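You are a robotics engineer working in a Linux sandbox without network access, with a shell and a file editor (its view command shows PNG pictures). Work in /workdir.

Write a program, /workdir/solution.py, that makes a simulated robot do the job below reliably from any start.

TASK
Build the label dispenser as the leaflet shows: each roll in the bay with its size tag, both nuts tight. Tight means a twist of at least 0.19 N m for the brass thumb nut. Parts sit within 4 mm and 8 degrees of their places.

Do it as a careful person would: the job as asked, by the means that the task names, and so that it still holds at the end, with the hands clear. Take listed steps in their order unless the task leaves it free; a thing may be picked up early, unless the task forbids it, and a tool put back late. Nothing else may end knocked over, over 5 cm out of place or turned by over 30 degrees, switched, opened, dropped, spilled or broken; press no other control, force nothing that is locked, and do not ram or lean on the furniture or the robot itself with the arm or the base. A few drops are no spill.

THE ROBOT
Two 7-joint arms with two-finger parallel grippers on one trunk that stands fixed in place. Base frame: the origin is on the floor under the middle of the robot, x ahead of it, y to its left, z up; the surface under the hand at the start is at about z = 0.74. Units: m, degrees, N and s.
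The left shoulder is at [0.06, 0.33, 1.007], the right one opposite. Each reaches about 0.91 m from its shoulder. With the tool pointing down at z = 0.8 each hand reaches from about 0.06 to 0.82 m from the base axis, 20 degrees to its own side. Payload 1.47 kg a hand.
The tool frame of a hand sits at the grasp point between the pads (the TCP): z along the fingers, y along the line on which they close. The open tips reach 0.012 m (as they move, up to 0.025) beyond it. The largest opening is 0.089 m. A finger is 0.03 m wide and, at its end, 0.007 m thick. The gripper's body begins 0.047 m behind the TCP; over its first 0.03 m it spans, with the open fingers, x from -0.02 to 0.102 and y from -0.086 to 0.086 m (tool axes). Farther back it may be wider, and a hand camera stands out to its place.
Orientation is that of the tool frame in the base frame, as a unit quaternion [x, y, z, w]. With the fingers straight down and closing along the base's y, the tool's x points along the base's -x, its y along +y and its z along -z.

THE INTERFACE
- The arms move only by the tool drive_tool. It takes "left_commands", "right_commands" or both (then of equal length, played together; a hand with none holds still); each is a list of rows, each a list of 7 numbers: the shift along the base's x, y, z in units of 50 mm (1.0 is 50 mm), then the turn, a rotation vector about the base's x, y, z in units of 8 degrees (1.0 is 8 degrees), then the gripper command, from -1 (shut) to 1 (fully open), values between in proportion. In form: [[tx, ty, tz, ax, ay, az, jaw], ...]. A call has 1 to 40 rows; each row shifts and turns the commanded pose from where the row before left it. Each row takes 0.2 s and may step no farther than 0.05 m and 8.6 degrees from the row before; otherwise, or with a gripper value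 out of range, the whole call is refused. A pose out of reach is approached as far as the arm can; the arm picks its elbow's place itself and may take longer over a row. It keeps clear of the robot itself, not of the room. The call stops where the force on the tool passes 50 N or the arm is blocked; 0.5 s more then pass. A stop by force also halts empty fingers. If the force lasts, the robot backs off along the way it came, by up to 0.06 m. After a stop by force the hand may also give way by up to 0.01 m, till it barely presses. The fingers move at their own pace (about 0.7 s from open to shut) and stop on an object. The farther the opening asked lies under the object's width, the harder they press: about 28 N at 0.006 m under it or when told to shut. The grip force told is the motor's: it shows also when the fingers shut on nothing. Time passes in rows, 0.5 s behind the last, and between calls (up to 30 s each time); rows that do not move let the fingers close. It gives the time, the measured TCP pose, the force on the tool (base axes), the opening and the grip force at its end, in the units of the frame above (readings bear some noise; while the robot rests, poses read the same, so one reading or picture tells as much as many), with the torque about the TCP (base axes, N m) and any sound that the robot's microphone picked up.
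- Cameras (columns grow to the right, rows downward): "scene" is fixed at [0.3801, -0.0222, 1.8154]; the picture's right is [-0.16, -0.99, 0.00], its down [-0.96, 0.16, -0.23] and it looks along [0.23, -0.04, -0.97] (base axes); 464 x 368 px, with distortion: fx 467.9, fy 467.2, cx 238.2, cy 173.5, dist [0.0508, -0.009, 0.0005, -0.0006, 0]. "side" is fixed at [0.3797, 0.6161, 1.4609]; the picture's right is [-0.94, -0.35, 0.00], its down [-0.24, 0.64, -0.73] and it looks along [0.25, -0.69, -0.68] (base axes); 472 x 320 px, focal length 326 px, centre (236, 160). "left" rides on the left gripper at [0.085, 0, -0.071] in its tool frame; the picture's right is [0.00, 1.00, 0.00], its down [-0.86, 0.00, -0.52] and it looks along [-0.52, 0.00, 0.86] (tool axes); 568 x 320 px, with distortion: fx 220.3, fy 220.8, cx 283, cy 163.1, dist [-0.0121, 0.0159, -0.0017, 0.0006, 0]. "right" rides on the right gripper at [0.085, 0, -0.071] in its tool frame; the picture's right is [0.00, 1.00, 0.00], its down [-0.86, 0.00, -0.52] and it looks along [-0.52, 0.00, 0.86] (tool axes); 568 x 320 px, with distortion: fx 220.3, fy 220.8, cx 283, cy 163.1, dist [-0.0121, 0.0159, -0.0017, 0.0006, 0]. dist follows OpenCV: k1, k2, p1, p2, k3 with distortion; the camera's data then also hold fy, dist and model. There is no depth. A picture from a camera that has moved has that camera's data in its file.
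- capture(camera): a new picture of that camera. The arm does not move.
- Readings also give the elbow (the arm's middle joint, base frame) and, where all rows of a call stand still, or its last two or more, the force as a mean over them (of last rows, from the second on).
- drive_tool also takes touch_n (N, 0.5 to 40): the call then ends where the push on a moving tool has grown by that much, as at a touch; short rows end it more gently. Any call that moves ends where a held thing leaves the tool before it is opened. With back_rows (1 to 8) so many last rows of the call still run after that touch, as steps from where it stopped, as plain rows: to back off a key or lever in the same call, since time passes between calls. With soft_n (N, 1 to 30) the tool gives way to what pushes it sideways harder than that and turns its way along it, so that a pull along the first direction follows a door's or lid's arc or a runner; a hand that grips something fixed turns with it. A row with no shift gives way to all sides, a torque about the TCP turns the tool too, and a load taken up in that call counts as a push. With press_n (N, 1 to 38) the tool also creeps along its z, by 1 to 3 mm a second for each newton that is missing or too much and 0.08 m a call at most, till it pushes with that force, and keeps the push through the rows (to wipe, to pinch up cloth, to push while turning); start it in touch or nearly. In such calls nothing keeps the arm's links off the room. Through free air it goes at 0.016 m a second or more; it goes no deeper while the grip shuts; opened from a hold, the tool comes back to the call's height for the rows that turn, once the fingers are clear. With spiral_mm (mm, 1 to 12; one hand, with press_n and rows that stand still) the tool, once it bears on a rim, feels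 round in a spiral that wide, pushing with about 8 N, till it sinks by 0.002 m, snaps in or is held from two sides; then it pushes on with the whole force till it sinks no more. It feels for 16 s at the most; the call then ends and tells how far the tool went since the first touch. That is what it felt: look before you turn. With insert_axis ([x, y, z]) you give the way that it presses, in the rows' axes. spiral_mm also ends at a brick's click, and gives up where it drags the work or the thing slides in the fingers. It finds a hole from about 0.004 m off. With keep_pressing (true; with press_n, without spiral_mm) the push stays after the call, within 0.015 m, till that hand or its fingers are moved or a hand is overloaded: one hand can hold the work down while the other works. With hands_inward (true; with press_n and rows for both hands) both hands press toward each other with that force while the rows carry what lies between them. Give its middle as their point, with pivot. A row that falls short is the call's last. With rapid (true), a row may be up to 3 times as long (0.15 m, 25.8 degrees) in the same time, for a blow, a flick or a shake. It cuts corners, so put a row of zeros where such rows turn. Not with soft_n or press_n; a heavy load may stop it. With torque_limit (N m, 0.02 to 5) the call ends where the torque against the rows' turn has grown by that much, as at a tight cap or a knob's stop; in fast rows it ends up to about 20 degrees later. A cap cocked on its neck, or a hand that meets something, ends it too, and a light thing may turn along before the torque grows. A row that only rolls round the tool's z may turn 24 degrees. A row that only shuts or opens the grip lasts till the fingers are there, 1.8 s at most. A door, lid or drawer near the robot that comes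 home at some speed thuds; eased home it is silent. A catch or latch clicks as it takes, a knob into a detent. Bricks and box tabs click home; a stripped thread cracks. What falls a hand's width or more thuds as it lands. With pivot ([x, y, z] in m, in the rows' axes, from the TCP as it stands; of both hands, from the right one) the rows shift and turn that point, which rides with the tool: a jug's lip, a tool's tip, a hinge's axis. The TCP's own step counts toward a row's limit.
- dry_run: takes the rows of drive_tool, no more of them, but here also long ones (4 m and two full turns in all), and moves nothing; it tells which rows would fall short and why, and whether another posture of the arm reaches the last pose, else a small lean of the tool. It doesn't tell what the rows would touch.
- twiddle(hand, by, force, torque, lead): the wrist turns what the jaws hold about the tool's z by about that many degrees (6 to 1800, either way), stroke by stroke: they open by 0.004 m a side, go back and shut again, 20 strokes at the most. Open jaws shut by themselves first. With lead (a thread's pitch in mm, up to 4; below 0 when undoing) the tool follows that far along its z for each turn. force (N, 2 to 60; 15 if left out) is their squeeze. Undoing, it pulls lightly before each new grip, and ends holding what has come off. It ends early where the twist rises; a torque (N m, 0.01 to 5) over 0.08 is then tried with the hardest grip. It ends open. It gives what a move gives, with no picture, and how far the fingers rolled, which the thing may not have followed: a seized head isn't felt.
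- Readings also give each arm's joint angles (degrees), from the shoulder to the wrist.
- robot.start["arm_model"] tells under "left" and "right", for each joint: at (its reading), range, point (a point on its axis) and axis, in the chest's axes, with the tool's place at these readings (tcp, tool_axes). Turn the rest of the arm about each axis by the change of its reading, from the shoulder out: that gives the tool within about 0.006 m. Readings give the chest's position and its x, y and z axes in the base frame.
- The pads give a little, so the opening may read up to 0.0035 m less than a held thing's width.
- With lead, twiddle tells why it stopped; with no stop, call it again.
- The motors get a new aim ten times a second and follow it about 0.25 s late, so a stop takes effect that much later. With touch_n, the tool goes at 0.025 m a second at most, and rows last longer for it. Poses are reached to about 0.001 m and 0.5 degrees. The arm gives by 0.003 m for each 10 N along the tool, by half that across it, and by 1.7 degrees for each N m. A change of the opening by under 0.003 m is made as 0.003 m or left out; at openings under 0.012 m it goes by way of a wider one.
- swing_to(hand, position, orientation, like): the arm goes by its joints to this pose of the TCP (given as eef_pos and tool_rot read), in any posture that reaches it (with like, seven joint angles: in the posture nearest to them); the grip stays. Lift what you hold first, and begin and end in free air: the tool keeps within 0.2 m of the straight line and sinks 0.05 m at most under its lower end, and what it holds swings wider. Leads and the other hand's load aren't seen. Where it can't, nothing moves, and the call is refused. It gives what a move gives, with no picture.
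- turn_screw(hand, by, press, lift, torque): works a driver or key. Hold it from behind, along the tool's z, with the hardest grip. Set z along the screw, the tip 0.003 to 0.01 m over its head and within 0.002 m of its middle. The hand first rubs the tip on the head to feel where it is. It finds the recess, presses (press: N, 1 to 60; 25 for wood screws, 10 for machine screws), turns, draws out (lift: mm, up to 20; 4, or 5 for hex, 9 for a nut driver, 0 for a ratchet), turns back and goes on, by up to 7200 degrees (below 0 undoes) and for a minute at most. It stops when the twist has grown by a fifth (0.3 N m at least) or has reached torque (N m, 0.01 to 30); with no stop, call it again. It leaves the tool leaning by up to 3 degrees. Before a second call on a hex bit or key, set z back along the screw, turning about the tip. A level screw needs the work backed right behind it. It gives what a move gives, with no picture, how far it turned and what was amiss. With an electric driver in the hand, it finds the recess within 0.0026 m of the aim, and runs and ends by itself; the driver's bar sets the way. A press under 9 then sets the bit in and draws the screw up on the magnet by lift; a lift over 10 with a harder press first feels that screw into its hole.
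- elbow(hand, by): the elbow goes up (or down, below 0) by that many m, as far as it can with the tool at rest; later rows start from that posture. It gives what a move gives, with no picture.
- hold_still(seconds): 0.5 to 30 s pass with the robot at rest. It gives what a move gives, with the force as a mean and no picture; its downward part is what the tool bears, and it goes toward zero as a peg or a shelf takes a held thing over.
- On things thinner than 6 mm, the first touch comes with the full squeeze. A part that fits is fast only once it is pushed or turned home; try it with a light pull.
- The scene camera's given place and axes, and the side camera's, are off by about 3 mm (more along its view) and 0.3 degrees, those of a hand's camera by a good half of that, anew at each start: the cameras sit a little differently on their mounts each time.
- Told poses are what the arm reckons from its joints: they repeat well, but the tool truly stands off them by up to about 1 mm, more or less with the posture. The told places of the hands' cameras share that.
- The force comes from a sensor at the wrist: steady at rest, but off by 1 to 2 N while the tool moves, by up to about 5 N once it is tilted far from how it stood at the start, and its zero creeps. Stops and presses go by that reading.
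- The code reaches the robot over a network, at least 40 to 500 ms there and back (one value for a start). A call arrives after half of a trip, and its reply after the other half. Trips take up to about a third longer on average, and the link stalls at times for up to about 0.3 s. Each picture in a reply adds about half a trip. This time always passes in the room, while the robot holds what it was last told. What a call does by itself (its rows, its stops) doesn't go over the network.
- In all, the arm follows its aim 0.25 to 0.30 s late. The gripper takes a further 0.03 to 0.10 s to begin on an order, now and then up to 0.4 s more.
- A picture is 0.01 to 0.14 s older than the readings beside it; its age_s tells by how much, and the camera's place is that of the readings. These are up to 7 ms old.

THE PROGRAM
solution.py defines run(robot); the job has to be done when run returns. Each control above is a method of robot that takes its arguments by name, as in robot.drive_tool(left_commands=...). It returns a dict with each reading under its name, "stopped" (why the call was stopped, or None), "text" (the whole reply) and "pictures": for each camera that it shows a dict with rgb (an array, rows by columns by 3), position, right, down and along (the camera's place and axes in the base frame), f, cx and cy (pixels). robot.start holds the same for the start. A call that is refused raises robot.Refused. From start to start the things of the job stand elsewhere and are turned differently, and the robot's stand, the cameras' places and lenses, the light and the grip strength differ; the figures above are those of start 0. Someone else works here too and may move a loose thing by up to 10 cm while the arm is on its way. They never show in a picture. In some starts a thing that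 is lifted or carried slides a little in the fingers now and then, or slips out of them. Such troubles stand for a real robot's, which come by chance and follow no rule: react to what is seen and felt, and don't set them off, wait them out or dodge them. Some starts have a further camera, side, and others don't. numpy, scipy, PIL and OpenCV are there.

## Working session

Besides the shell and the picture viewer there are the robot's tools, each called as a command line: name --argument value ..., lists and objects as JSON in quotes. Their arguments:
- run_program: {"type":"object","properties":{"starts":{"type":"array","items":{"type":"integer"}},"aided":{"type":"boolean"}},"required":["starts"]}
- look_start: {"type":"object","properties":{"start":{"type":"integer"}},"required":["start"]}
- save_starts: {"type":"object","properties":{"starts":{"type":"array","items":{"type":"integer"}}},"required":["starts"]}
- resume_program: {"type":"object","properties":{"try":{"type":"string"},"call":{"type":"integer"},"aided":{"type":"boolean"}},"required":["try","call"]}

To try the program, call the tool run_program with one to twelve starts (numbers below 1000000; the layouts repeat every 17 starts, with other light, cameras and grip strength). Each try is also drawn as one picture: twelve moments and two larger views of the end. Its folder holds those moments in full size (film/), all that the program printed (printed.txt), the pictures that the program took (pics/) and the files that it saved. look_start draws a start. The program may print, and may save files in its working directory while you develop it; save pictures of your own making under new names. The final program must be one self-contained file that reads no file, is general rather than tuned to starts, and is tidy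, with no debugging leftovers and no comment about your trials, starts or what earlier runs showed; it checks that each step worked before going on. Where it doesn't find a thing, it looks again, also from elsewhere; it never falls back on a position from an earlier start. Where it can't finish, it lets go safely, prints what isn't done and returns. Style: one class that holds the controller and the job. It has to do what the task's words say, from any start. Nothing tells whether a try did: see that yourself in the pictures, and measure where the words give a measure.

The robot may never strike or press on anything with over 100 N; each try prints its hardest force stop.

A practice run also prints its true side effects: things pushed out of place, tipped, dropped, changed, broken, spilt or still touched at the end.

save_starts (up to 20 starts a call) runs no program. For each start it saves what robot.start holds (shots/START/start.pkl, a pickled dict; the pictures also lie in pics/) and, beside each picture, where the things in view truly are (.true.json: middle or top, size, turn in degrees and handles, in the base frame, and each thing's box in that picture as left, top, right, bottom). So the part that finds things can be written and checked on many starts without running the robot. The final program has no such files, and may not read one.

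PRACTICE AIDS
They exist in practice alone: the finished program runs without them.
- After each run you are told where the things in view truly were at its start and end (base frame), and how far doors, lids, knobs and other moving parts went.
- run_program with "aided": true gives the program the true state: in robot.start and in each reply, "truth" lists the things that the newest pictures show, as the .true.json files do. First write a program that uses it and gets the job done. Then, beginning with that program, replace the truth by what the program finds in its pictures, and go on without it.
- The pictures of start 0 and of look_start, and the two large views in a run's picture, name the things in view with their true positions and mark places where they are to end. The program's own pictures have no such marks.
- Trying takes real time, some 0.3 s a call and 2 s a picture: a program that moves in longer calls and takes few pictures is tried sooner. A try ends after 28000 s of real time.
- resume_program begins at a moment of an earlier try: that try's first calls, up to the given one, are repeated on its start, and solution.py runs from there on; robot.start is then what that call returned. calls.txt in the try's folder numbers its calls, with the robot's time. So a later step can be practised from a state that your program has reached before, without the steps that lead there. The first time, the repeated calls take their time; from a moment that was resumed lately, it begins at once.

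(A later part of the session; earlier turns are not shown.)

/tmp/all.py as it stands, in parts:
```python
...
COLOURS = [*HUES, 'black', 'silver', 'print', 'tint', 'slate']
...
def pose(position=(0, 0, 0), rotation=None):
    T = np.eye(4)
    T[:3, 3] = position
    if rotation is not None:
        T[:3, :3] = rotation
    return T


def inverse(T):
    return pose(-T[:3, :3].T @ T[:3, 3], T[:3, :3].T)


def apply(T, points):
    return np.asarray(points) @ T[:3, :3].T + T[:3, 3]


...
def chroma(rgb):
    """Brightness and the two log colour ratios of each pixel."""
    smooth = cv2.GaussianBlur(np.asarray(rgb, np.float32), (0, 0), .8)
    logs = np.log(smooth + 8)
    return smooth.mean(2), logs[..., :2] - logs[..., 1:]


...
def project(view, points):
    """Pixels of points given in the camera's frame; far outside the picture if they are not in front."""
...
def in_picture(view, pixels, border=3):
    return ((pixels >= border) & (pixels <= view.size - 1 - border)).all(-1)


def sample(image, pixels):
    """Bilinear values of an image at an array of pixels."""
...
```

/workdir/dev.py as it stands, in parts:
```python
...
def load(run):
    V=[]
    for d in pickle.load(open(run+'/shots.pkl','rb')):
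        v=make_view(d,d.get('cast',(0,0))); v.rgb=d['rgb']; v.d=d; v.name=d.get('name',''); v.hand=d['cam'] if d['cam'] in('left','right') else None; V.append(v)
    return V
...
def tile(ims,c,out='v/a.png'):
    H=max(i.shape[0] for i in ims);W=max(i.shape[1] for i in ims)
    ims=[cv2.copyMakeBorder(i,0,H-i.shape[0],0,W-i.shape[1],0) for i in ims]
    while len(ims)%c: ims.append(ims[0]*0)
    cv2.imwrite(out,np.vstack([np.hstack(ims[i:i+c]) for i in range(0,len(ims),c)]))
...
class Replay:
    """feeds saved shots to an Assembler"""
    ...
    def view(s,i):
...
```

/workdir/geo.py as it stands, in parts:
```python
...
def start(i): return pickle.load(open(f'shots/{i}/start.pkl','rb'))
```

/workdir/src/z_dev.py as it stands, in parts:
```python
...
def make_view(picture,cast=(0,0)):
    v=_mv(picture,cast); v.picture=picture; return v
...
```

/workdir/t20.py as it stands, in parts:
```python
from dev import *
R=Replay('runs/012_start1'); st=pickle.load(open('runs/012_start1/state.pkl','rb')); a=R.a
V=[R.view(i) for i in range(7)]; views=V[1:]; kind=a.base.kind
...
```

run_program --starts '[4,6,7,8,9,10,11,12,14,15]'

```text
start 4: the program ran to its end; ended at 76 s after 43 calls; force stops 0; side effects: none; picture: runs/013_start4/film.png
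truly, at the start (base frame, m): dispenser base middle [0.6, 0.0, 0.762], turned -90.0 degrees; notched cheek middle [0.463, -0.203, 0.775], turned -90.0 degrees; notched cheek middle [0.463, -0.248, 0.775], turned -90.0 degrees; roll divider middle [0.613, -0.202, 0.775], turned -90.0 degrees; roll divider middle [0.613, -0.247, 0.775], turned -90.0 degrees; roll divider middle [0.613, -0.292, 0.775], turned -90.0 degrees; bed roller middle [0.539, -0.348, 0.764], turned 0.0 degrees; bed roller middle [0.539, -0.398, 0.764], turned 0.0 degrees; small size roll middle [0.57, 0.35, 0.78], turned -90.0 degrees; small size tag middle [0.485, 0.263, 0.764], turned -90.0 degrees; medium size roll middle [0.675, 0.24, 0.786], turned -90.0 degrees; medium size tag middle [0.485, 0.391, 0.764], turned -90.0 degrees; large size roll middle [0.57, 0.24, 0.784], turned -90.0 degrees; large size tag middle [0.485, 0.199, 0.764], turned -90.0 degrees; extra large size roll middle [0.676, 0.331, 0.782], turned 87.0 degrees; extra large size tag middle [0.485, 0.327, 0.764], turned -90.0 degrees
truly, at the end (base frame, m): dispenser base middle [0.6, 0.0, 0.762], turned -90.0 degrees; notched cheek middle [0.463, -0.203, 0.775], turned -90.0 degrees; notched cheek middle [0.463, -0.248, 0.775], turned -90.0 degrees; roll divider middle [0.613, -0.202, 0.775], turned -90.0 degrees; roll divider middle [0.613, -0.247, 0.775], turned -90.0 degrees; roll divider middle [0.613, -0.292, 0.775], turned -90.0 degrees; bed roller middle [0.539, -0.348, 0.764], turned 0.0 degrees; bed roller middle [0.539, -0.398, 0.764], turned 0.0 degrees; small size roll middle [0.57, 0.35, 0.78], turned -90.0 degrees; small size tag middle [0.485, 0.263, 0.764], turned -90.0 degrees; medium size roll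 middle [0.675, 0.24, 0.786], turned -90.0 degrees; medium size tag middle [0.485, 0.391, 0.764], turned -90.0 degrees; large size roll middle [0.57, 0.24, 0.784], turned -90.0 degrees; large size tag middle [0.485, 0.199, 0.764], turned -90.0 degrees; extra large size roll middle [0.676, 0.331, 0.782], turned 87.0 degrees; extra large size tag middle [0.485, 0.327, 0.764], turned -90.0 degrees
base [600.14   0.43 740.59] 0.22922528593550598

start 6: the program crashed; ended at 22 s after 11 calls; force stops 0; side effects: none; picture: runs/013_start6/film.png
truly, at the start (base frame, m): dispenser base middle [0.55, 0.0, 0.762], turned -90.0 degrees; notched cheek middle [0.435, -0.2, 0.775], turned -90.0 degrees; notched cheek middle [0.435, -0.245, 0.775], turned -90.0 degrees; roll divider middle [0.585, -0.2, 0.775], turned -90.0 degrees; roll divider middle [0.585, -0.245, 0.775], turned -90.0 degrees; roll divider middle [0.585, -0.29, 0.775], turned -90.0 degrees; bed roller middle [0.51, -0.345, 0.764], turned 0.0 degrees; bed roller middle [0.51, -0.395, 0.764], turned 0.0 degrees; small size roll middle [0.52, 0.35, 0.78], turned -90.0 degrees; small size tag middle [0.435, 0.263, 0.764], turned -90.0 degrees; medium size roll middle [0.625, 0.24, 0.786], turned -90.0 degrees; medium size tag middle [0.435, 0.391, 0.764], turned -90.0 degrees; large size roll middle [0.52, 0.24, 0.784], turned -90.0 degrees; large size tag middle [0.435, 0.199, 0.764], turned -90.0 degrees; extra large size roll middle [0.625, 0.35, 0.782], turned -90.0 degrees; extra large size tag middle [0.435, 0.327, 0.764], turned -90.0 degrees
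truly, at the end (base frame, m): dispenser base middle [0.55, 0.0, 0.762], turned -90.0 degrees; notched cheek middle [0.435, -0.2, 0.775], turned -90.0 degrees; notched cheek middle [0.435, -0.245, 0.775], turned -90.0 degrees; roll divider middle [0.585, -0.2, 0.775], turned -90.0 degrees; roll divider middle [0.585, -0.245, 0.775], turned -90.0 degrees; roll divider middle [0.585, -0.29, 0.775], turned -90.0 degrees; bed roller middle [0.51, -0.345, 0.764], turned 0.0 degrees; bed roller middle [0.51, -0.395, 0.764], turned 0.0 degrees; small size roll middle [0.52, 0.35, 0.78], turned -90.0 degrees; small size tag middle [0.435, 0.263, 0.764], turned -90.0 degrees; medium size roll middle [0.625, 0.24, 0.786], turned -90.0 degrees; medium size tag middle [0.435, 0.391, 0.764], turned -90.0 degrees; large size roll middle [0.52, 0.24, 0.784], turned -90.0 degrees; large size tag middle [0.435, 0.199, 0.764], turned -90.0 degrees; extra large size roll middle [0.625, 0.35, 0.782], turned -90.0 degrees; extra large size tag middle [0.435, 0.327, 0.764], turned -90.0 degrees
Traceback (most recent call last):
  File "solution.py", line 1187, in run
    a.find_base(); LOG('base',a.base.pose[:3,3]*1000,gap(np.eye(4),a.base.pose)[3:]/DEG,[gap(np.eye(4),a.mount[h])*1000 for h in a.mount])
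    ~~~~~~~~~~~^^
  File "solution.py", line 1097, in find_base
    views.append(self.look_at(hand, corners, .24, earlier=[v.pose[:3, 3] for v in views if v.camera == hand]))
                 ~~~~~~~~~~~~^^^^^^^^^^^^^^^^^^^^^^^^^^^^^^^^^^^^^^^^^^^^^^^^^^^^^^^^^^^^^^^^^^^^^^^^^^^^^^^^
  File "solution.py", line 1072, in look_at
    raise Setback('the %s hand finds no place to look from' % hand)
<run_path>.Setback: the left hand finds no place to look from

start 7: the program crashed; ended at 10 s after 5 calls; force stops 0; side effects: none; picture: runs/013_start7/film.png
truly, at the start (base frame, m): dispenser base middle [0.6, 0.0, 0.762], turned -90.0 degrees; notched cheek middle [0.485, -0.2, 0.775], turned -90.0 degrees; notched cheek middle [0.485, -0.245, 0.775], turned -90.0 degrees; roll divider middle [0.635, -0.2, 0.775], turned -90.0 degrees; roll divider middle [0.635, -0.245, 0.775], turned -90.0 degrees; roll divider middle [0.635, -0.29, 0.775], turned -90.0 degrees; bed roller middle [0.56, -0.345, 0.764], turned 0.0 degrees; bed roller middle [0.56, -0.395, 0.764], turned 0.0 degrees; small size roll middle [0.57, 0.35, 0.78], turned -90.0 degrees; small size tag middle [0.485, 0.263, 0.764], turned -90.0 degrees; medium size roll middle [0.675, 0.24, 0.786], turned -90.0 degrees; medium size tag middle [0.485, 0.391, 0.764], turned -90.0 degrees; large size roll middle [0.57, 0.24, 0.784], turned -90.0 degrees; large size tag middle [0.485, 0.199, 0.764], turned -90.0 degrees; extra large size roll middle [0.675, 0.35, 0.782], turned -90.0 degrees; extra large size tag middle [0.485, 0.327, 0.764], turned -90.0 degrees
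truly, at the end (base frame, m): dispenser base middle [0.6, 0.0, 0.762], turned -90.0 degrees; notched cheek middle [0.485, -0.2, 0.775], turned -90.0 degrees; notched cheek middle [0.485, -0.245, 0.775], turned -90.0 degrees; roll divider middle [0.635, -0.2, 0.775], turned -90.0 degrees; roll divider middle [0.635, -0.245, 0.775], turned -90.0 degrees; roll divider middle [0.635, -0.29, 0.775], turned -90.0 degrees; bed roller middle [0.56, -0.345, 0.764], turned 0.0 degrees; bed roller middle [0.56, -0.395, 0.764], turned 0.0 degrees; small size roll middle [0.57, 0.35, 0.78], turned -90.0 degrees; small size tag middle [0.485, 0.263, 0.764], turned -90.0 degrees; medium size roll middle [0.675, 0.24, 0.786], turned -90.0 degrees; medium size tag middle [0.485, 0.391, 0.764], turned -90.0 degrees; large size roll middle [0.57, 0.24, 0.784], turned -90.0 degrees; large size tag middle [0.485, 0.199, 0.764], turned -90.0 degrees; extra large size roll middle [0.675, 0.35, 0.782], turned -90.0 degrees; extra large size tag middle [0.485, 0.327, 0.764], turned -90.0 degrees
Traceback (most recent call last):
  File "solution.py", line 1187, in run
    a.find_base(); LOG('base',a.base.pose[:3,3]*1000,gap(np.eye(4),a.base.pose)[3:]/DEG,[gap(np.eye(4),a.mount[h])*1000 for h in a.mount])
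    ~~~~~~~~~~~^^
  File "solution.py", line 1091, in find_base
    raise Setback('the base is not in the scene picture')
<run_path>.Setback: the base is not in the scene picture

start 8: the program crashed; ended at 10 s after 5 calls; force stops 0; side effects: none; picture: runs/013_start8/film.png
truly, at the start (base frame, m): dispenser base middle [0.55, -0.1, 0.762], turned -90.0 degrees; notched cheek middle [0.435, -0.3, 0.775], turned -90.0 degrees; notched cheek middle [0.435, -0.345, 0.775], turned -90.0 degrees; roll divider middle [0.585, -0.3, 0.775], turned -90.0 degrees; roll divider middle [0.585, -0.345, 0.775], turned -90.0 degrees; roll divider middle [0.585, -0.39, 0.775], turned -90.0 degrees; bed roller middle [0.51, -0.445, 0.764], turned 0.0 degrees; bed roller middle [0.51, -0.495, 0.764], turned 0.0 degrees; small size roll middle [0.52, 0.25, 0.78], turned -90.0 degrees; small size tag middle [0.435, 0.163, 0.764], turned -90.0 degrees; medium size roll middle [0.625, 0.14, 0.786], turned -90.0 degrees; medium size tag middle [0.435, 0.291, 0.764], turned -90.0 degrees; large size roll middle [0.52, 0.14, 0.784], turned -90.0 degrees; large size tag middle [0.435, 0.099, 0.764], turned -90.0 degrees; extra large size roll middle [0.625, 0.25, 0.782], turned -90.0 degrees; extra large size tag middle [0.435, 0.227, 0.764], turned -90.0 degrees
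truly, at the end (base frame, m): dispenser base middle [0.55, -0.1, 0.762], turned -90.0 degrees; notched cheek middle [0.435, -0.3, 0.775], turned -90.0 degrees; notched cheek middle [0.435, -0.345, 0.775], turned -90.0 degrees; roll divider middle [0.585, -0.3, 0.775], turned -90.0 degrees; roll divider middle [0.585, -0.345, 0.775], turned -90.0 degrees; roll divider middle [0.585, -0.39, 0.775], turned -90.0 degrees; bed roller middle [0.51, -0.445, 0.764], turned 0.0 degrees; bed roller middle [0.51, -0.495, 0.764], turned 0.0 degrees; small size roll middle [0.52, 0.25, 0.78], turned -90.0 degrees; small size tag middle [0.435, 0.163, 0.764], turned -90.0 degrees; medium size roll middle [0.625, 0.14, 0.786], turned -90.0 degrees; medium size tag middle [0.435, 0.291, 0.764], turned -90.0 degrees; large size roll middle [0.52, 0.14, 0.784], turned -90.0 degrees; large size tag middle [0.435, 0.099, 0.764], turned -90.0 degrees; extra large size roll middle [0.625, 0.25, 0.782], turned -90.0 degrees; extra large size tag middle [0.435, 0.227, 0.764], turned -90.0 degrees
Traceback (most recent call last):
  File "solution.py", line 1187, in run
    a.find_base(); LOG('base',a.base.pose[:3,3]*1000,gap(np.eye(4),a.base.pose)[3:]/DEG,[gap(np.eye(4),a.mount[h])*1000 for h in a.mount])
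    ~~~~~~~~~~~^^
  File "solution.py", line 1091, in find_base
    raise Setback('the base is not in the scene picture')
<run_path>.Setback: the base is not in the scene picture

start 9: the program ran to its end; ended at 67 s after 46 calls; force stops 0; side effects: none; picture: runs/013_start9/film.png
truly, at the start (base frame, m): dispenser base middle [0.65, -0.1, 0.762], turned -90.0 degrees; notched cheek middle [0.535, -0.3, 0.775], turned -90.0 degrees; notched cheek middle [0.535, -0.345, 0.775], turned -90.0 degrees; roll divider middle [0.685, -0.3, 0.775], turned -90.0 degrees; roll divider middle [0.685, -0.345, 0.775], turned -90.0 degrees; roll divider middle [0.685, -0.39, 0.775], turned -90.0 degrees; bed roller middle [0.61, -0.445, 0.764], turned 0.0 degrees; bed roller middle [0.61, -0.495, 0.764], turned 0.0 degrees; small size roll middle [0.62, 0.25, 0.78], turned -90.0 degrees; small size tag middle [0.535, 0.163, 0.764], turned -90.0 degrees; medium size roll middle [0.725, 0.14, 0.786], turned -90.0 degrees; medium size tag middle [0.535, 0.291, 0.764], turned -90.0 degrees; large size roll middle [0.62, 0.14, 0.784], turned -90.0 degrees; large size tag middle [0.535, 0.099, 0.764], turned -90.0 degrees; extra large size roll middle [0.725, 0.25, 0.782], turned -90.0 degrees; extra large size tag middle [0.535, 0.227, 0.764], turned -90.0 degrees
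truly, at the end (base frame, m): dispenser base middle [0.65, -0.1, 0.762], turned -90.0 degrees; notched cheek middle [0.535, -0.3, 0.775], turned -90.0 degrees; notched cheek middle [0.535, -0.345, 0.775], turned -90.0 degrees; roll divider middle [0.685, -0.3, 0.775], turned -90.0 degrees; roll divider middle [0.685, -0.345, 0.775], turned -90.0 degrees; roll divider middle [0.685, -0.39, 0.775], turned -90.0 degrees; bed roller middle [0.61, -0.445, 0.764], turned 0.0 degrees; bed roller middle [0.61, -0.495, 0.764], turned 0.0 degrees; small size roll middle [0.62, 0.25, 0.78], turned -90.0 degrees; small size tag middle [0.535, 0.163, 0.764], turned -90.0 degrees; medium size roll middle [0.725, 0.14, 0.786], turned -90.0 degrees; medium size tag middle [0.535, 0.291, 0.764], turned -90.0 degrees; large size roll middle [0.62, 0.14, 0.784], turned -90.0 degrees; large size tag middle [0.535, 0.099, 0.764], turned -90.0 degrees; extra large size roll middle [0.725, 0.25, 0.782], turned -90.0 degrees; extra large size tag middle [0.535, 0.227, 0.764], turned -90.0 degrees
base [649.55 -99.65 739.99] -0.11269910562187811

start 10: the program crashed; ended at 8 s after 5 calls; force stops 0; side effects: none; picture: runs/013_start10/film.png
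truly, at the start (base frame, m): dispenser base middle [0.5, 0.0, 0.762], turned -90.0 degrees; notched cheek middle [0.385, -0.2, 0.775], turned -90.0 degrees; notched cheek middle [0.385, -0.245, 0.775], turned -90.0 degrees; roll divider middle [0.535, -0.2, 0.775], turned -90.0 degrees; roll divider middle [0.535, -0.245, 0.775], turned -90.0 degrees; roll divider middle [0.535, -0.29, 0.775], turned -90.0 degrees; bed roller middle [0.46, -0.345, 0.764], turned 0.0 degrees; bed roller middle [0.46, -0.395, 0.764], turned 0.0 degrees; small size roll middle [0.47, 0.35, 0.78], turned -90.0 degrees; small size tag middle [0.385, 0.263, 0.764], turned -90.0 degrees; medium size roll middle [0.575, 0.24, 0.786], turned -90.0 degrees; medium size tag middle [0.385, 0.391, 0.764], turned -90.0 degrees; large size roll middle [0.47, 0.24, 0.784], turned -90.0 degrees; large size tag middle [0.385, 0.199, 0.764], turned -90.0 degrees; extra large size roll middle [0.575, 0.35, 0.782], turned -90.0 degrees; extra large size tag middle [0.385, 0.327, 0.764], turned -90.0 degrees
truly, at the end (base frame, m): dispenser base middle [0.5, 0.0, 0.762], turned -90.0 degrees; notched cheek middle [0.385, -0.2, 0.775], turned -90.0 degrees; notched cheek middle [0.385, -0.245, 0.775], turned -90.0 degrees; roll divider middle [0.535, -0.2, 0.775], turned -90.0 degrees; roll divider middle [0.535, -0.245, 0.775], turned -90.0 degrees; roll divider middle [0.535, -0.29, 0.775], turned -90.0 degrees; bed roller middle [0.46, -0.345, 0.764], turned 0.0 degrees; bed roller middle [0.46, -0.395, 0.764], turned 0.0 degrees; small size roll middle [0.47, 0.35, 0.78], turned -90.0 degrees; small size tag middle [0.385, 0.263, 0.764], turned -90.0 degrees; medium size roll middle [0.575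, 0.24, 0.786], turned -90.0 degrees; medium size tag middle [0.385, 0.391, 0.764], turned -90.0 degrees; large size roll middle [0.47, 0.24, 0.784], turned -90.0 degrees; large size tag middle [0.385, 0.199, 0.764], turned -90.0 degrees; extra large size roll middle [0.575, 0.35, 0.782], turned -90.0 degrees; extra large size tag middle [0.385, 0.327, 0.764], turned -90.0 degrees
Traceback (most recent call last):
  File "solution.py", line 1187, in run
    a.find_base(); LOG('base',a.base.pose[:3,3]*1000,gap(np.eye(4),a.base.pose)[3:]/DEG,[gap(np.eye(4),a.mount[h])*1000 for h in a.mount])
    ~~~~~~~~~~~^^
  File "solution.py", line 1091, in find_base
    raise Setback('the base is not in the scene picture')
<run_path>.Setback: the base is not in the scene picture

start 11: the program crashed; ended at 23 s after 13 calls; force stops 0; side effects: none; picture: runs/013_start11/film.png
truly, at the start (base frame, m): dispenser base middle [0.6, 0.0, 0.762], turned -90.0 degrees; notched cheek middle [0.485, -0.2, 0.775], turned -90.0 degrees; notched cheek middle [0.485, -0.245, 0.775], turned -90.0 degrees; roll divider middle [0.635, -0.2, 0.775], turned -90.0 degrees; roll divider middle [0.635, -0.245, 0.775], turned -90.0 degrees; roll divider middle [0.635, -0.29, 0.775], turned -90.0 degrees; bed roller middle [0.56, -0.345, 0.764], turned 0.0 degrees; bed roller middle [0.56, -0.395, 0.764], turned 0.0 degrees; small size roll middle [0.57, 0.35, 0.78], turned -90.0 degrees; small size tag middle [0.485, 0.263, 0.764], turned -90.0 degrees; medium size roll middle [0.694, 0.436, 0.783], turned 83.0 degrees; medium size tag middle [0.485, 0.391, 0.764], turned -90.0 degrees; large size roll middle [0.57, 0.24, 0.784], turned -90.0 degrees; large size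 tag middle [0.485, 0.199, 0.764], turned -90.0 degrees; extra large size roll middle [0.675, 0.35, 0.782], turned -90.0 degrees; extra large size tag middle [0.485, 0.327, 0.764], turned -90.0 degrees
truly, at the end (base frame, m): dispenser base middle [0.6, 0.0, 0.762], turned -90.0 degrees; notched cheek middle [0.485, -0.2, 0.775], turned -90.0 degrees; notched cheek middle [0.485, -0.245, 0.775], turned -90.0 degrees; roll divider middle [0.635, -0.2, 0.775], turned -90.0 degrees; roll divider middle [0.635, -0.245, 0.775], turned -90.0 degrees; roll divider middle [0.635, -0.29, 0.775], turned -90.0 degrees; bed roller middle [0.56, -0.345, 0.764], turned 0.0 degrees; bed roller middle [0.56, -0.395, 0.764], turned 0.0 degrees; small size roll middle [0.57, 0.35, 0.78], turned -90.0 degrees; small size tag middle [0.485, 0.263, 0.764], turned -90.0 degrees; medium size roll middle [0.694, 0.436, 0.783], turned 83.0 degrees; medium size tag middle [0.485, 0.391, 0.764], turned -90.0 degrees; large size roll middle [0.57, 0.24, 0.784], turned -90.0 degrees; large size tag middle [0.485, 0.199, 0.764], turned -90.0 degrees; extra large size roll middle [0.675, 0.35, 0.782], turned -90.0 degrees; extra large size tag middle [0.485, 0.327, 0.764], turned -90.0 degrees
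Traceback (most recent call last):
  File "solution.py", line 1187, in run
    a.find_base(); LOG('base',a.base.pose[:3,3]*1000,gap(np.eye(4),a.base.pose)[3:]/DEG,[gap(np.eye(4),a.mount[h])*1000 for h in a.mount])
    ~~~~~~~~~~~^^
  File "solution.py", line 1097, in find_base
    views.append(self.look_at(hand, corners, .24, earlier=[v.pose[:3, 3] for v in views if v.camera == hand]))
                 ~~~~~~~~~~~~^^^^^^^^^^^^^^^^^^^^^^^^^^^^^^^^^^^^^^^^^^^^^^^^^^^^^^^^^^^^^^^^^^^^^^^^^^^^^^^^
  File "solution.py", line 1072, in look_at
    raise Setback('the %s hand finds no place to look from' % hand)
<run_path>.Setback: the left hand finds no place to look from

start 12: the program crashed; ended at 9 s after 5 calls; force stops 0; side effects: none; picture: runs/013_start12/film.png
truly, at the start (base frame, m): dispenser base middle [0.65, 0.0, 0.762], turned -90.0 degrees; notched cheek middle [0.535, -0.2, 0.775], turned -90.0 degrees; notched cheek middle [0.535, -0.245, 0.775], turned -90.0 degrees; roll divider middle [0.685, -0.2, 0.775], turned -90.0 degrees; roll divider middle [0.685, -0.245, 0.775], turned -90.0 degrees; roll divider middle [0.685, -0.29, 0.775], turned -90.0 degrees; bed roller middle [0.61, -0.345, 0.764], turned 0.0 degrees; bed roller middle [0.61, -0.395, 0.764], turned 0.0 degrees; small size roll middle [0.62, 0.35, 0.78], turned -90.0 degrees; small size tag middle [0.535, 0.263, 0.764], turned -90.0 degrees; medium size roll middle [0.725, 0.24, 0.786], turned -90.0 degrees; medium size tag middle [0.535, 0.391, 0.764], turned -90.0 degrees; large size roll middle [0.454, 0.271, 0.784], turned 161.0 degrees; large size tag middle [0.535, 0.199, 0.764], turned -90.0 degrees; extra large size roll middle [0.725, 0.35, 0.782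], turned -90.0 degrees; extra large size tag middle [0.535, 0.327, 0.764], turned -90.0 degrees
truly, at the end (base frame, m): dispenser base middle [0.65, 0.0, 0.762], turned -90.0 degrees; notched cheek middle [0.535, -0.2, 0.775], turned -90.0 degrees; notched cheek middle [0.535, -0.245, 0.775], turned -90.0 degrees; roll divider middle [0.685, -0.2, 0.775], turned -90.0 degrees; roll divider middle [0.685, -0.245, 0.775], turned -90.0 degrees; roll divider middle [0.685, -0.29, 0.775], turned -90.0 degrees; bed roller middle [0.61, -0.345, 0.764], turned 0.0 degrees; bed roller middle [0.61, -0.395, 0.764], turned 0.0 degrees; small size roll middle [0.62, 0.35, 0.78], turned -90.0 degrees; small size tag middle [0.535, 0.263, 0.764], turned -90.0 degrees; medium size roll middle [0.725, 0.24, 0.786], turned -90.0 degrees; medium size tag middle [0.535, 0.391, 0.764], turned -90.0 degrees; large size roll middle [0.454, 0.271, 0.784], turned 161.0 degrees; large size tag middle [0.535, 0.199, 0.764], turned -90.0 degrees; extra large size roll middle [0.725, 0.35, 0.782], turned -90.0 degrees; extra large size tag middle [0.535, 0.327, 0.764], turned -90.0 degrees
Traceback (most recent call last):
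  File "solution.py", line 1187, in run
    a.find_base(); LOG('base',a.base.pose[:3,3]*1000,gap(np.eye(4),a.base.pose)[3:]/DEG,[gap(np.eye(4),a.mount[h])*1000 for h in a.mount])
    ~~~~~~~~~~~^^
  File "solution.py", line 1091, in find_base
    raise Setback('the base is not in the scene picture')
<run_path>.Setback: the base is not in the scene picture

start 14: the program crashed; ended at 9 s after 5 calls; force stops 0; side effects: none; picture: runs/013_start14/film.png
truly, at the start (base frame, m): dispenser base middle [0.55, 0.0, 0.762], turned -90.0 degrees; notched cheek middle [0.435, -0.2, 0.775], turned -90.0 degrees; notched cheek middle [0.435, -0.245, 0.775], turned -90.0 degrees; roll divider middle [0.585, -0.2, 0.775], turned -90.0 degrees; roll divider middle [0.585, -0.245, 0.775], turned -90.0 degrees; roll divider middle [0.585, -0.29, 0.775], turned -90.0 degrees; bed roller middle [0.51, -0.345, 0.764], turned 0.0 degrees; bed roller middle [0.51, -0.395, 0.764], turned 0.0 degrees; small size roll middle [0.52, 0.35, 0.78], turned -90.0 degrees; small size tag middle [0.435, 0.263, 0.764], turned -90.0 degrees; medium size roll middle [0.578, 0.211, 0.787], turned -64.0 degrees; medium size tag middle [0.435, 0.391, 0.764], turned -90.0 degrees; large size roll middle [0.357, 0.216, 0.784], turned -5.0 degrees; large size tag middle [0.435, 0.199, 0.764], turned -90.0 degrees; extra large size roll middle [0.625, 0.35, 0.782], turned -90.0 degrees; extra large size tag middle [0.435, 0.327, 0.764], turned -90.0 degrees
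truly, at the end (base frame, m): dispenser base middle [0.55, 0.0, 0.762], turned -90.0 degrees; notched cheek middle [0.435, -0.2, 0.775], turned -90.0 degrees; notched cheek middle [0.435, -0.245, 0.775], turned -90.0 degrees; roll divider middle [0.585, -0.2, 0.775], turned -90.0 degrees; roll divider middle [0.585, -0.245, 0.775], turned -90.0 degrees; roll divider middle [0.585, -0.29, 0.775], turned -90.0 degrees; bed roller middle [0.51, -0.345, 0.764], turned 0.0 degrees; bed roller middle [0.51, -0.395, 0.764], turned 0.0 degrees; small size roll middle [0.52, 0.35, 0.78], turned -90.0 degrees; small size tag middle [0.435, 0.263, 0.764], turned -90.0 degrees; medium size roll middle [0.578, 0.211, 0.787], turned -64.0 degrees; medium size tag middle [0.435, 0.391, 0.764], turned -90.0 degrees; large size roll middle [0.357, 0.216, 0.784], turned -5.0 degrees; large size tag middle [0.435, 0.199, 0.764], turned -90.0 degrees; extra large size roll middle [0.625, 0.35, 0.782], turned -90.0 degrees; extra large size tag middle [0.435, 0.327, 0.764], turned -90.0 degrees
Traceback (most recent call last):
  File "solution.py", line 1187, in run
    a.find_base(); LOG('base',a.base.pose[:3,3]*1000,gap(np.eye(4),a.base.pose)[3:]/DEG,[gap(np.eye(4),a.mount[h])*1000 for h in a.mount])
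    ~~~~~~~~~~~^^
  File "solution.py", line 1091, in find_base
    raise Setback('the base is not in the scene picture')
<run_path>.Setback: the base is not in the scene picture

start 15: the program ran to its end; ended at 67 s after 44 calls; force stops 0; side effects: none; picture: runs/013_start15/film.png
truly, at the start (base frame, m): dispenser base middle [0.5, -0.1, 0.762], turned -90.0 degrees; notched cheek middle [0.385, -0.3, 0.775], turned -90.0 degrees; notched cheek middle [0.385, -0.345, 0.775], turned -90.0 degrees; roll divider middle [0.535, -0.3, 0.775], turned -90.0 degrees; roll divider middle [0.535, -0.345, 0.775], turned -90.0 degrees; roll divider middle [0.535, -0.39, 0.775], turned -90.0 degrees; bed roller middle [0.46, -0.445, 0.764], turned 0.0 degrees; bed roller middle [0.46, -0.495, 0.764], turned 0.0 degrees; small size roll middle [0.473, 0.272, 0.78], turned 78.0 degrees; small size tag middle [0.385, 0.163, 0.764], turned -90.0 degrees; medium size roll middle [0.575, 0.14, 0.786], turned -90.0 degrees; medium size tag middle [0.385, 0.291, 0.764], turned -90.0 degrees; large size roll middle [0.31, 0.333, 0.782], turned -80.0 degrees; large size tag middle [0.385, 0.099, 0.764], turned -90.0 degrees; extra large size roll middle [0.575, 0.25, 0.782], turned -90.0 degrees; extra large size tag middle [0.385, 0.227, 0.764], turned -90.0 degrees
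truly, at the end (base frame, m): dispenser base middle [0.5, -0.1, 0.762], turned -90.0 degrees; notched cheek middle [0.385, -0.3, 0.775], turned -90.0 degrees; notched cheek middle [0.385, -0.345, 0.775], turned -90.0 degrees; roll divider middle [0.535, -0.3, 0.775], turned -90.0 degrees; roll divider middle [0.535, -0.345, 0.775], turned -90.0 degrees; roll divider middle [0.535, -0.39, 0.775], turned -90.0 degrees; bed roller middle [0.46, -0.445, 0.764], turned 0.0 degrees; bed roller middle [0.46, -0.495, 0.764], turned 0.0 degrees; small size roll middle [0.473, 0.272, 0.78], turned 78.0 degrees; small size tag middle [0.385, 0.163, 0.764], turned -90.0 degrees; medium size roll middle [0.575, 0.14, 0.786], turned -90.0 degrees; medium size tag middle [0.385, 0.291, 0.764], turned -90.0 degrees; large size roll middle [0.31, 0.333, 0.782], turned -80.0 degrees; large size tag middle [0.385, 0.099, 0.764], turned -90.0 degrees; extra large size roll middle [0.575, 0.25, 0.782], turned -90.0 degrees; extra large size tag middle [0.385, 0.227, 0.764], turned -90.0 degrees
base [ 500.38 -100.    739.85] -0.015717330823735904
```

```bash
cd /workdir && export OMP_NUM_THREADS=1 OPENBLAS_NUM_THREADS=1 && cat > t21.py <<'E'
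from dev import *
ims=[]
for s in (6,7,8,10,11,12,14,4):
    run='runs/013_start%d'%s
    R=Replay(run); v=R.view(0); st=pickle.load(open(run+'/state.pkl','rb'))
    print(s,None if st['base'] is None else st['base'][:3,3]*1000,v.d['cast'],v.pose[:3,3])
    ims.append(v.rgb[:,:,::-1]); ims.append(cv2.cvtColor(v.colours[COLOURS.index('slate')],cv2.COLOR_GRAY2BGR))
tile(ims,4)
E
python t21.py
```

```text
6 [ 566.72 -846.13  740.  ] [-0.12 -0.14] [ 0.64 -0.05  2.19]
7 None [-0.08 -0.11] [0.68 0.02 1.85]
8 None [-0.06 -0.08] [0.56 0.07 1.83]
10 None [-0.04 -0.07] [ 0.58 -0.28  1.78]
11 [ 765.48 -754.09  740.  ] [-0.02 -0.08] [0.59 0.01 1.87]
12 None [-0.03 -0.07] [0.71 0.06 1.86]
14 None [-0.02 -0.07] [0.6  0.04 1.87]
4 [600.14   0.43 740.59] [0.01 0.  ] [ 0.24 -0.16  1.77]
```

View /workdir/v/a.png

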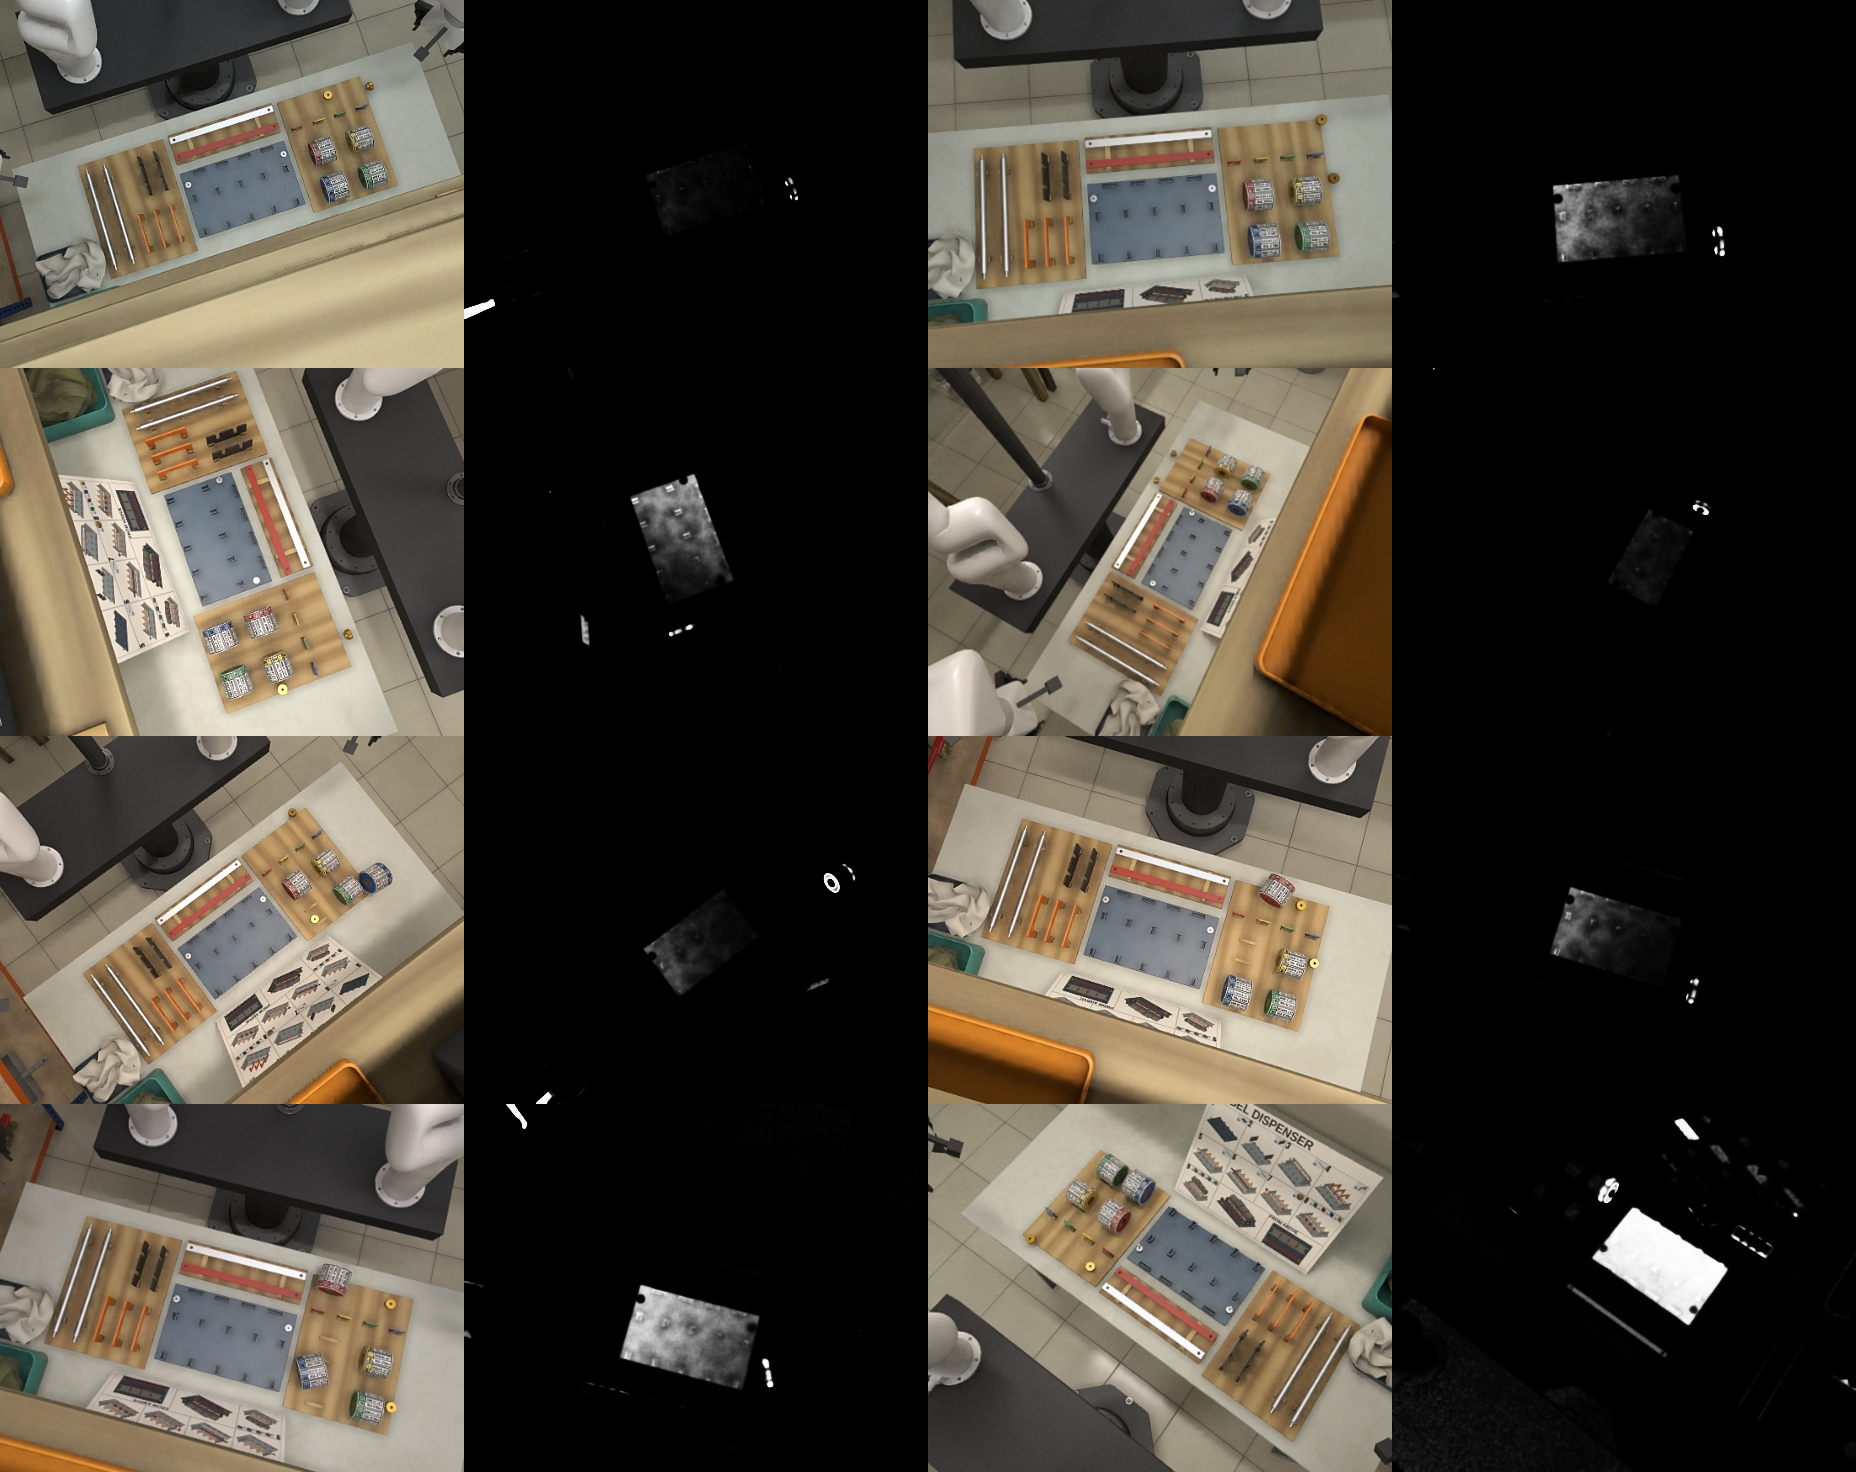

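```bash
cd /workdir && export OMP_NUM_THREADS=1 OPENBLAS_NUM_THREADS=1 && cat >> dev.py <<'E'
LAY={0:(.65,-.1),1:(.6,-.15),2:(.65,-.05),3:(.5,-.05),4:(.6,0),5:(.5,0),6:(.55,0),7:(.6,0),8:(.55,-.1),9:(.65,-.1),10:(.5,0),11:(.6,0),12:(.65,0),13:(.5,0),14:(.55,0),15:(.5,-.1),16:(.6,0)}
def true_base(s): return pose([*LAY[s%17],.74])
E
cat > t22.py <<'E'
from dev import *
rng=np.random.default_rng(0)
def g(B,x0,x1,y0,y1,z,n=300): return apply(B,np.c_[rng.uniform(x0,x1,n),rng.uniform(y0,y1,n),np.full(n,z)])
for s in range(34):
    st=pickle.load(open('shots/%d/start.pkl'%s,'rb')); B=true_base(s); line='%2d'%s
    for cam in ('scene','left','right'):
        p=st['pictures'][cam]; v=make_view(p); br,ra=chroma(p['rgb']); line+=' |'
        for P in (np.vstack([g(B,-.2,.1,.46,.55,0),g(B,-.2,-.16,-.4,-.2,0),g(B,.1,.11,-.15,.15,0)]),np.vstack([g(B,-.09,.08,.19,.38,.008),g(B,-.1,.1,-.33,-.17,.008)]),g(B,-.04,.06,-.12,.12,.008)):
            uv=project(v,apply(inverse(v.pose),P)); uv=uv[in_picture(v,uv)]
            line+='  %3d %3d %3d'%(np.median(sample(br,uv)),*np.median(sample(ra,uv),0)*100) if len(uv)>50 else ' '*13
    print(line)
E
python t22.py
```

```text
 0 |  171   2   6  105  21  36  112  -6  -4 |  120   3   7  107  20  35   94 -14 -12 |  129  12  16  113  23  38  105 -12  -8
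 1 |  161   1   4   94  19  29   95 -10 -13 |  150   0   3   75  19  32   71 -18 -16 |  130   4   1   89  26  34   91  -8 -14
 2 |  188   5  13  118  22  40  124  -3  -1 |  158   2  12  109  20  41   97 -14  -7 |  164   3  11  120  23  41  108 -12  -7
 3 |  153   0   5   86  18  32  109  -8  -8 |  175  -2   5   92  13  29   88 -20 -14 |  123   0   6   99  19  34  106 -15 -12
 4 |  123   2   8  101  21  37  108  -8  -6 |  189   0  10  108  18  40   98 -18  -8 |  183   1   9  115  22  40  111 -11  -6
 5 |  160   1   9   97  19  37  110  -6  -2 |  167  -4   7   96  14  35   81 -22 -12 |  101   0   9   97  18  37   92 -16  -9
 6 |  163  -2   5  103  15  31  115 -10  -8 |  161   0   9   88  19  38   82 -16  -8 |   98   1   9   97  19  38   96 -15  -7
 7 |  160  -1   7  104  16  33  111 -11  -8 |  145  -2   4   86  15  34   74 -20 -14 |   83  11  14   94  20  35   87 -15 -12
 8 |  205   2   7  127  20  34  130  -8  -7 |  162   1   8   91  20  38   86 -15 -10 |   97   4   7   96  21  36   94 -13 -10
 9 |  175   7  10  114  25  37  124  -2  -4 |  202   2   8  130  19  33  105 -15 -11 |  116   8  11   98  23  38   89 -12  -9
10 |  155   4  10  103  22  37  124  -2  -2 |  147   4  11   79  24  39   69 -11  -8 |  117   4  12   88  23  40   86 -10  -6
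11 |  190   5   9  124  23  37  131  -2  -4 |  160   6  12   95  27  42   85  -8  -6 |   90   3  10   98  21  38   92 -12  -9
12 |  199   4   9  129  22  37  134  -2  -4 |  144   5  13  118  23  43  103  -9  -5 |  118  17  21  124  24  44  110  -9  -4
13 |  172   0   2  113  14  19  121 -10 -13 |  202   0   4  114  19  30  104 -16 -16 |  201  -1   2  118  18  31  131 -15 -16
14 |  174   2   6  113  20  33  119  -4  -8 |  207  -2   6  121  16  35  111 -17 -12 |   94   0   6   96  18  36   88 -15 -12
15 |  148   2   9   91  21  38   91 -10  -7 |  188  -2   5  111  16  33   90 -20 -14 |  167   0   7   92  22  38  111  -9  -7
16 |  145   2   8   97  20  35   93  -8  -7 |  158  -1   8   88  18  37   81 -18 -11 |   82  17  19   97  26  40   89 -10  -8
17 |  187   0   7  116  17  33  126  -9  -7 |  166   3   9   93  22  38   84 -13 -10 |  103  11  13  115  20  33  107 -14 -14
18 |  135   0  10   87  19  36   96  -7  -4 |  189   7  13  106  26  42   89  -9  -6 |   83  10  18   99  21  37   91 -14 -10
19 |  188   0   5  112  18  32  121  -8  -8 |  171   2   9  115  20  36   93 -15 -10 |  109  13  17  103  21  38   94 -14 -10
20 |  162   3  14   93  21  41  221   3   9 |  156   3  14   81  20  39   74 -13  -5 |  126   3  14   88  22  43   93 -10  -3
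21 |  138   3  11   88  22  37   79  -8  -6 |  142   8  11   83  29  41   72  -8  -8 |   69  11  11   96  24  36   86 -12 -11
22 |  170   1   9  105  20  36  106  -9  -5 |  170   0  10   91  20  39   85 -15  -8 |  131   4  12   93  23  41   93 -10  -5
23 |  199   4   8  129  22  35  146  -3  -4 |  177  -2   5   97  16  34   89 -19 -14 |  131   4   9  128  23  37  120 -10 -10
24 |  172   0   3  112  18  28  104 -12 -14 |  199   3   6  112  22  35   99 -14 -14 |   94  11   5  118  20  30  106 -14 -18
25 |  161   4  11   99  22  38  120  -2  -1 |  166   0   8   95  18  35   83 -17 -12 |  106  10  17   95  21  38   92 -13 -10
26 |  164   2  10  110  20  37  110  -8  -5 |  170   0   8  100  19  36   89 -18 -12 |  121   7  11   98  25  39   88 -10  -9
27 |  142   0  13   81  19  41  103  -7  -1 |  176   1   5   89  21  34   85 -16 -14 |  185   2   5   99  22  35  119  -9 -11
28 |   99   3  10   92  22  37   83  -8  -6 |  156  -1   8  113  17  37   99 -18 -10 |  108   7  11  121  21  37  112 -14 -10
29 |  109  -3   5  115  15  33  114 -12  -9 |  136   3   9   94  22  40   82 -13 -10 |   87   4   8   89  14  33   80 -21 -16
30 |  186   1   7  105  20  34  114  -7  -6 |  183  -1   7  101  18  36   92 -17 -11 |  185  -3   7  100  16  37  111 -17 -10
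31 |  166   1   9  110  18  36  103 -10  -6 |  157  -1   8   91  17  38   81 -18 -10 |  118   1   6  100  20  37  102 -12 -10
32 |  156   0   6   94  17  29   88 -13 -11 |  186   1   7  111  19  36   91 -16 -13 |  127   5   9  100  23  38  100 -10 -10
33 |  147   2   8   98  19  33  114  -7  -6 |  191   0   7   94  18  35   98 -16 -12 |  219   3   9  119  23  38  130  -9  -7
```

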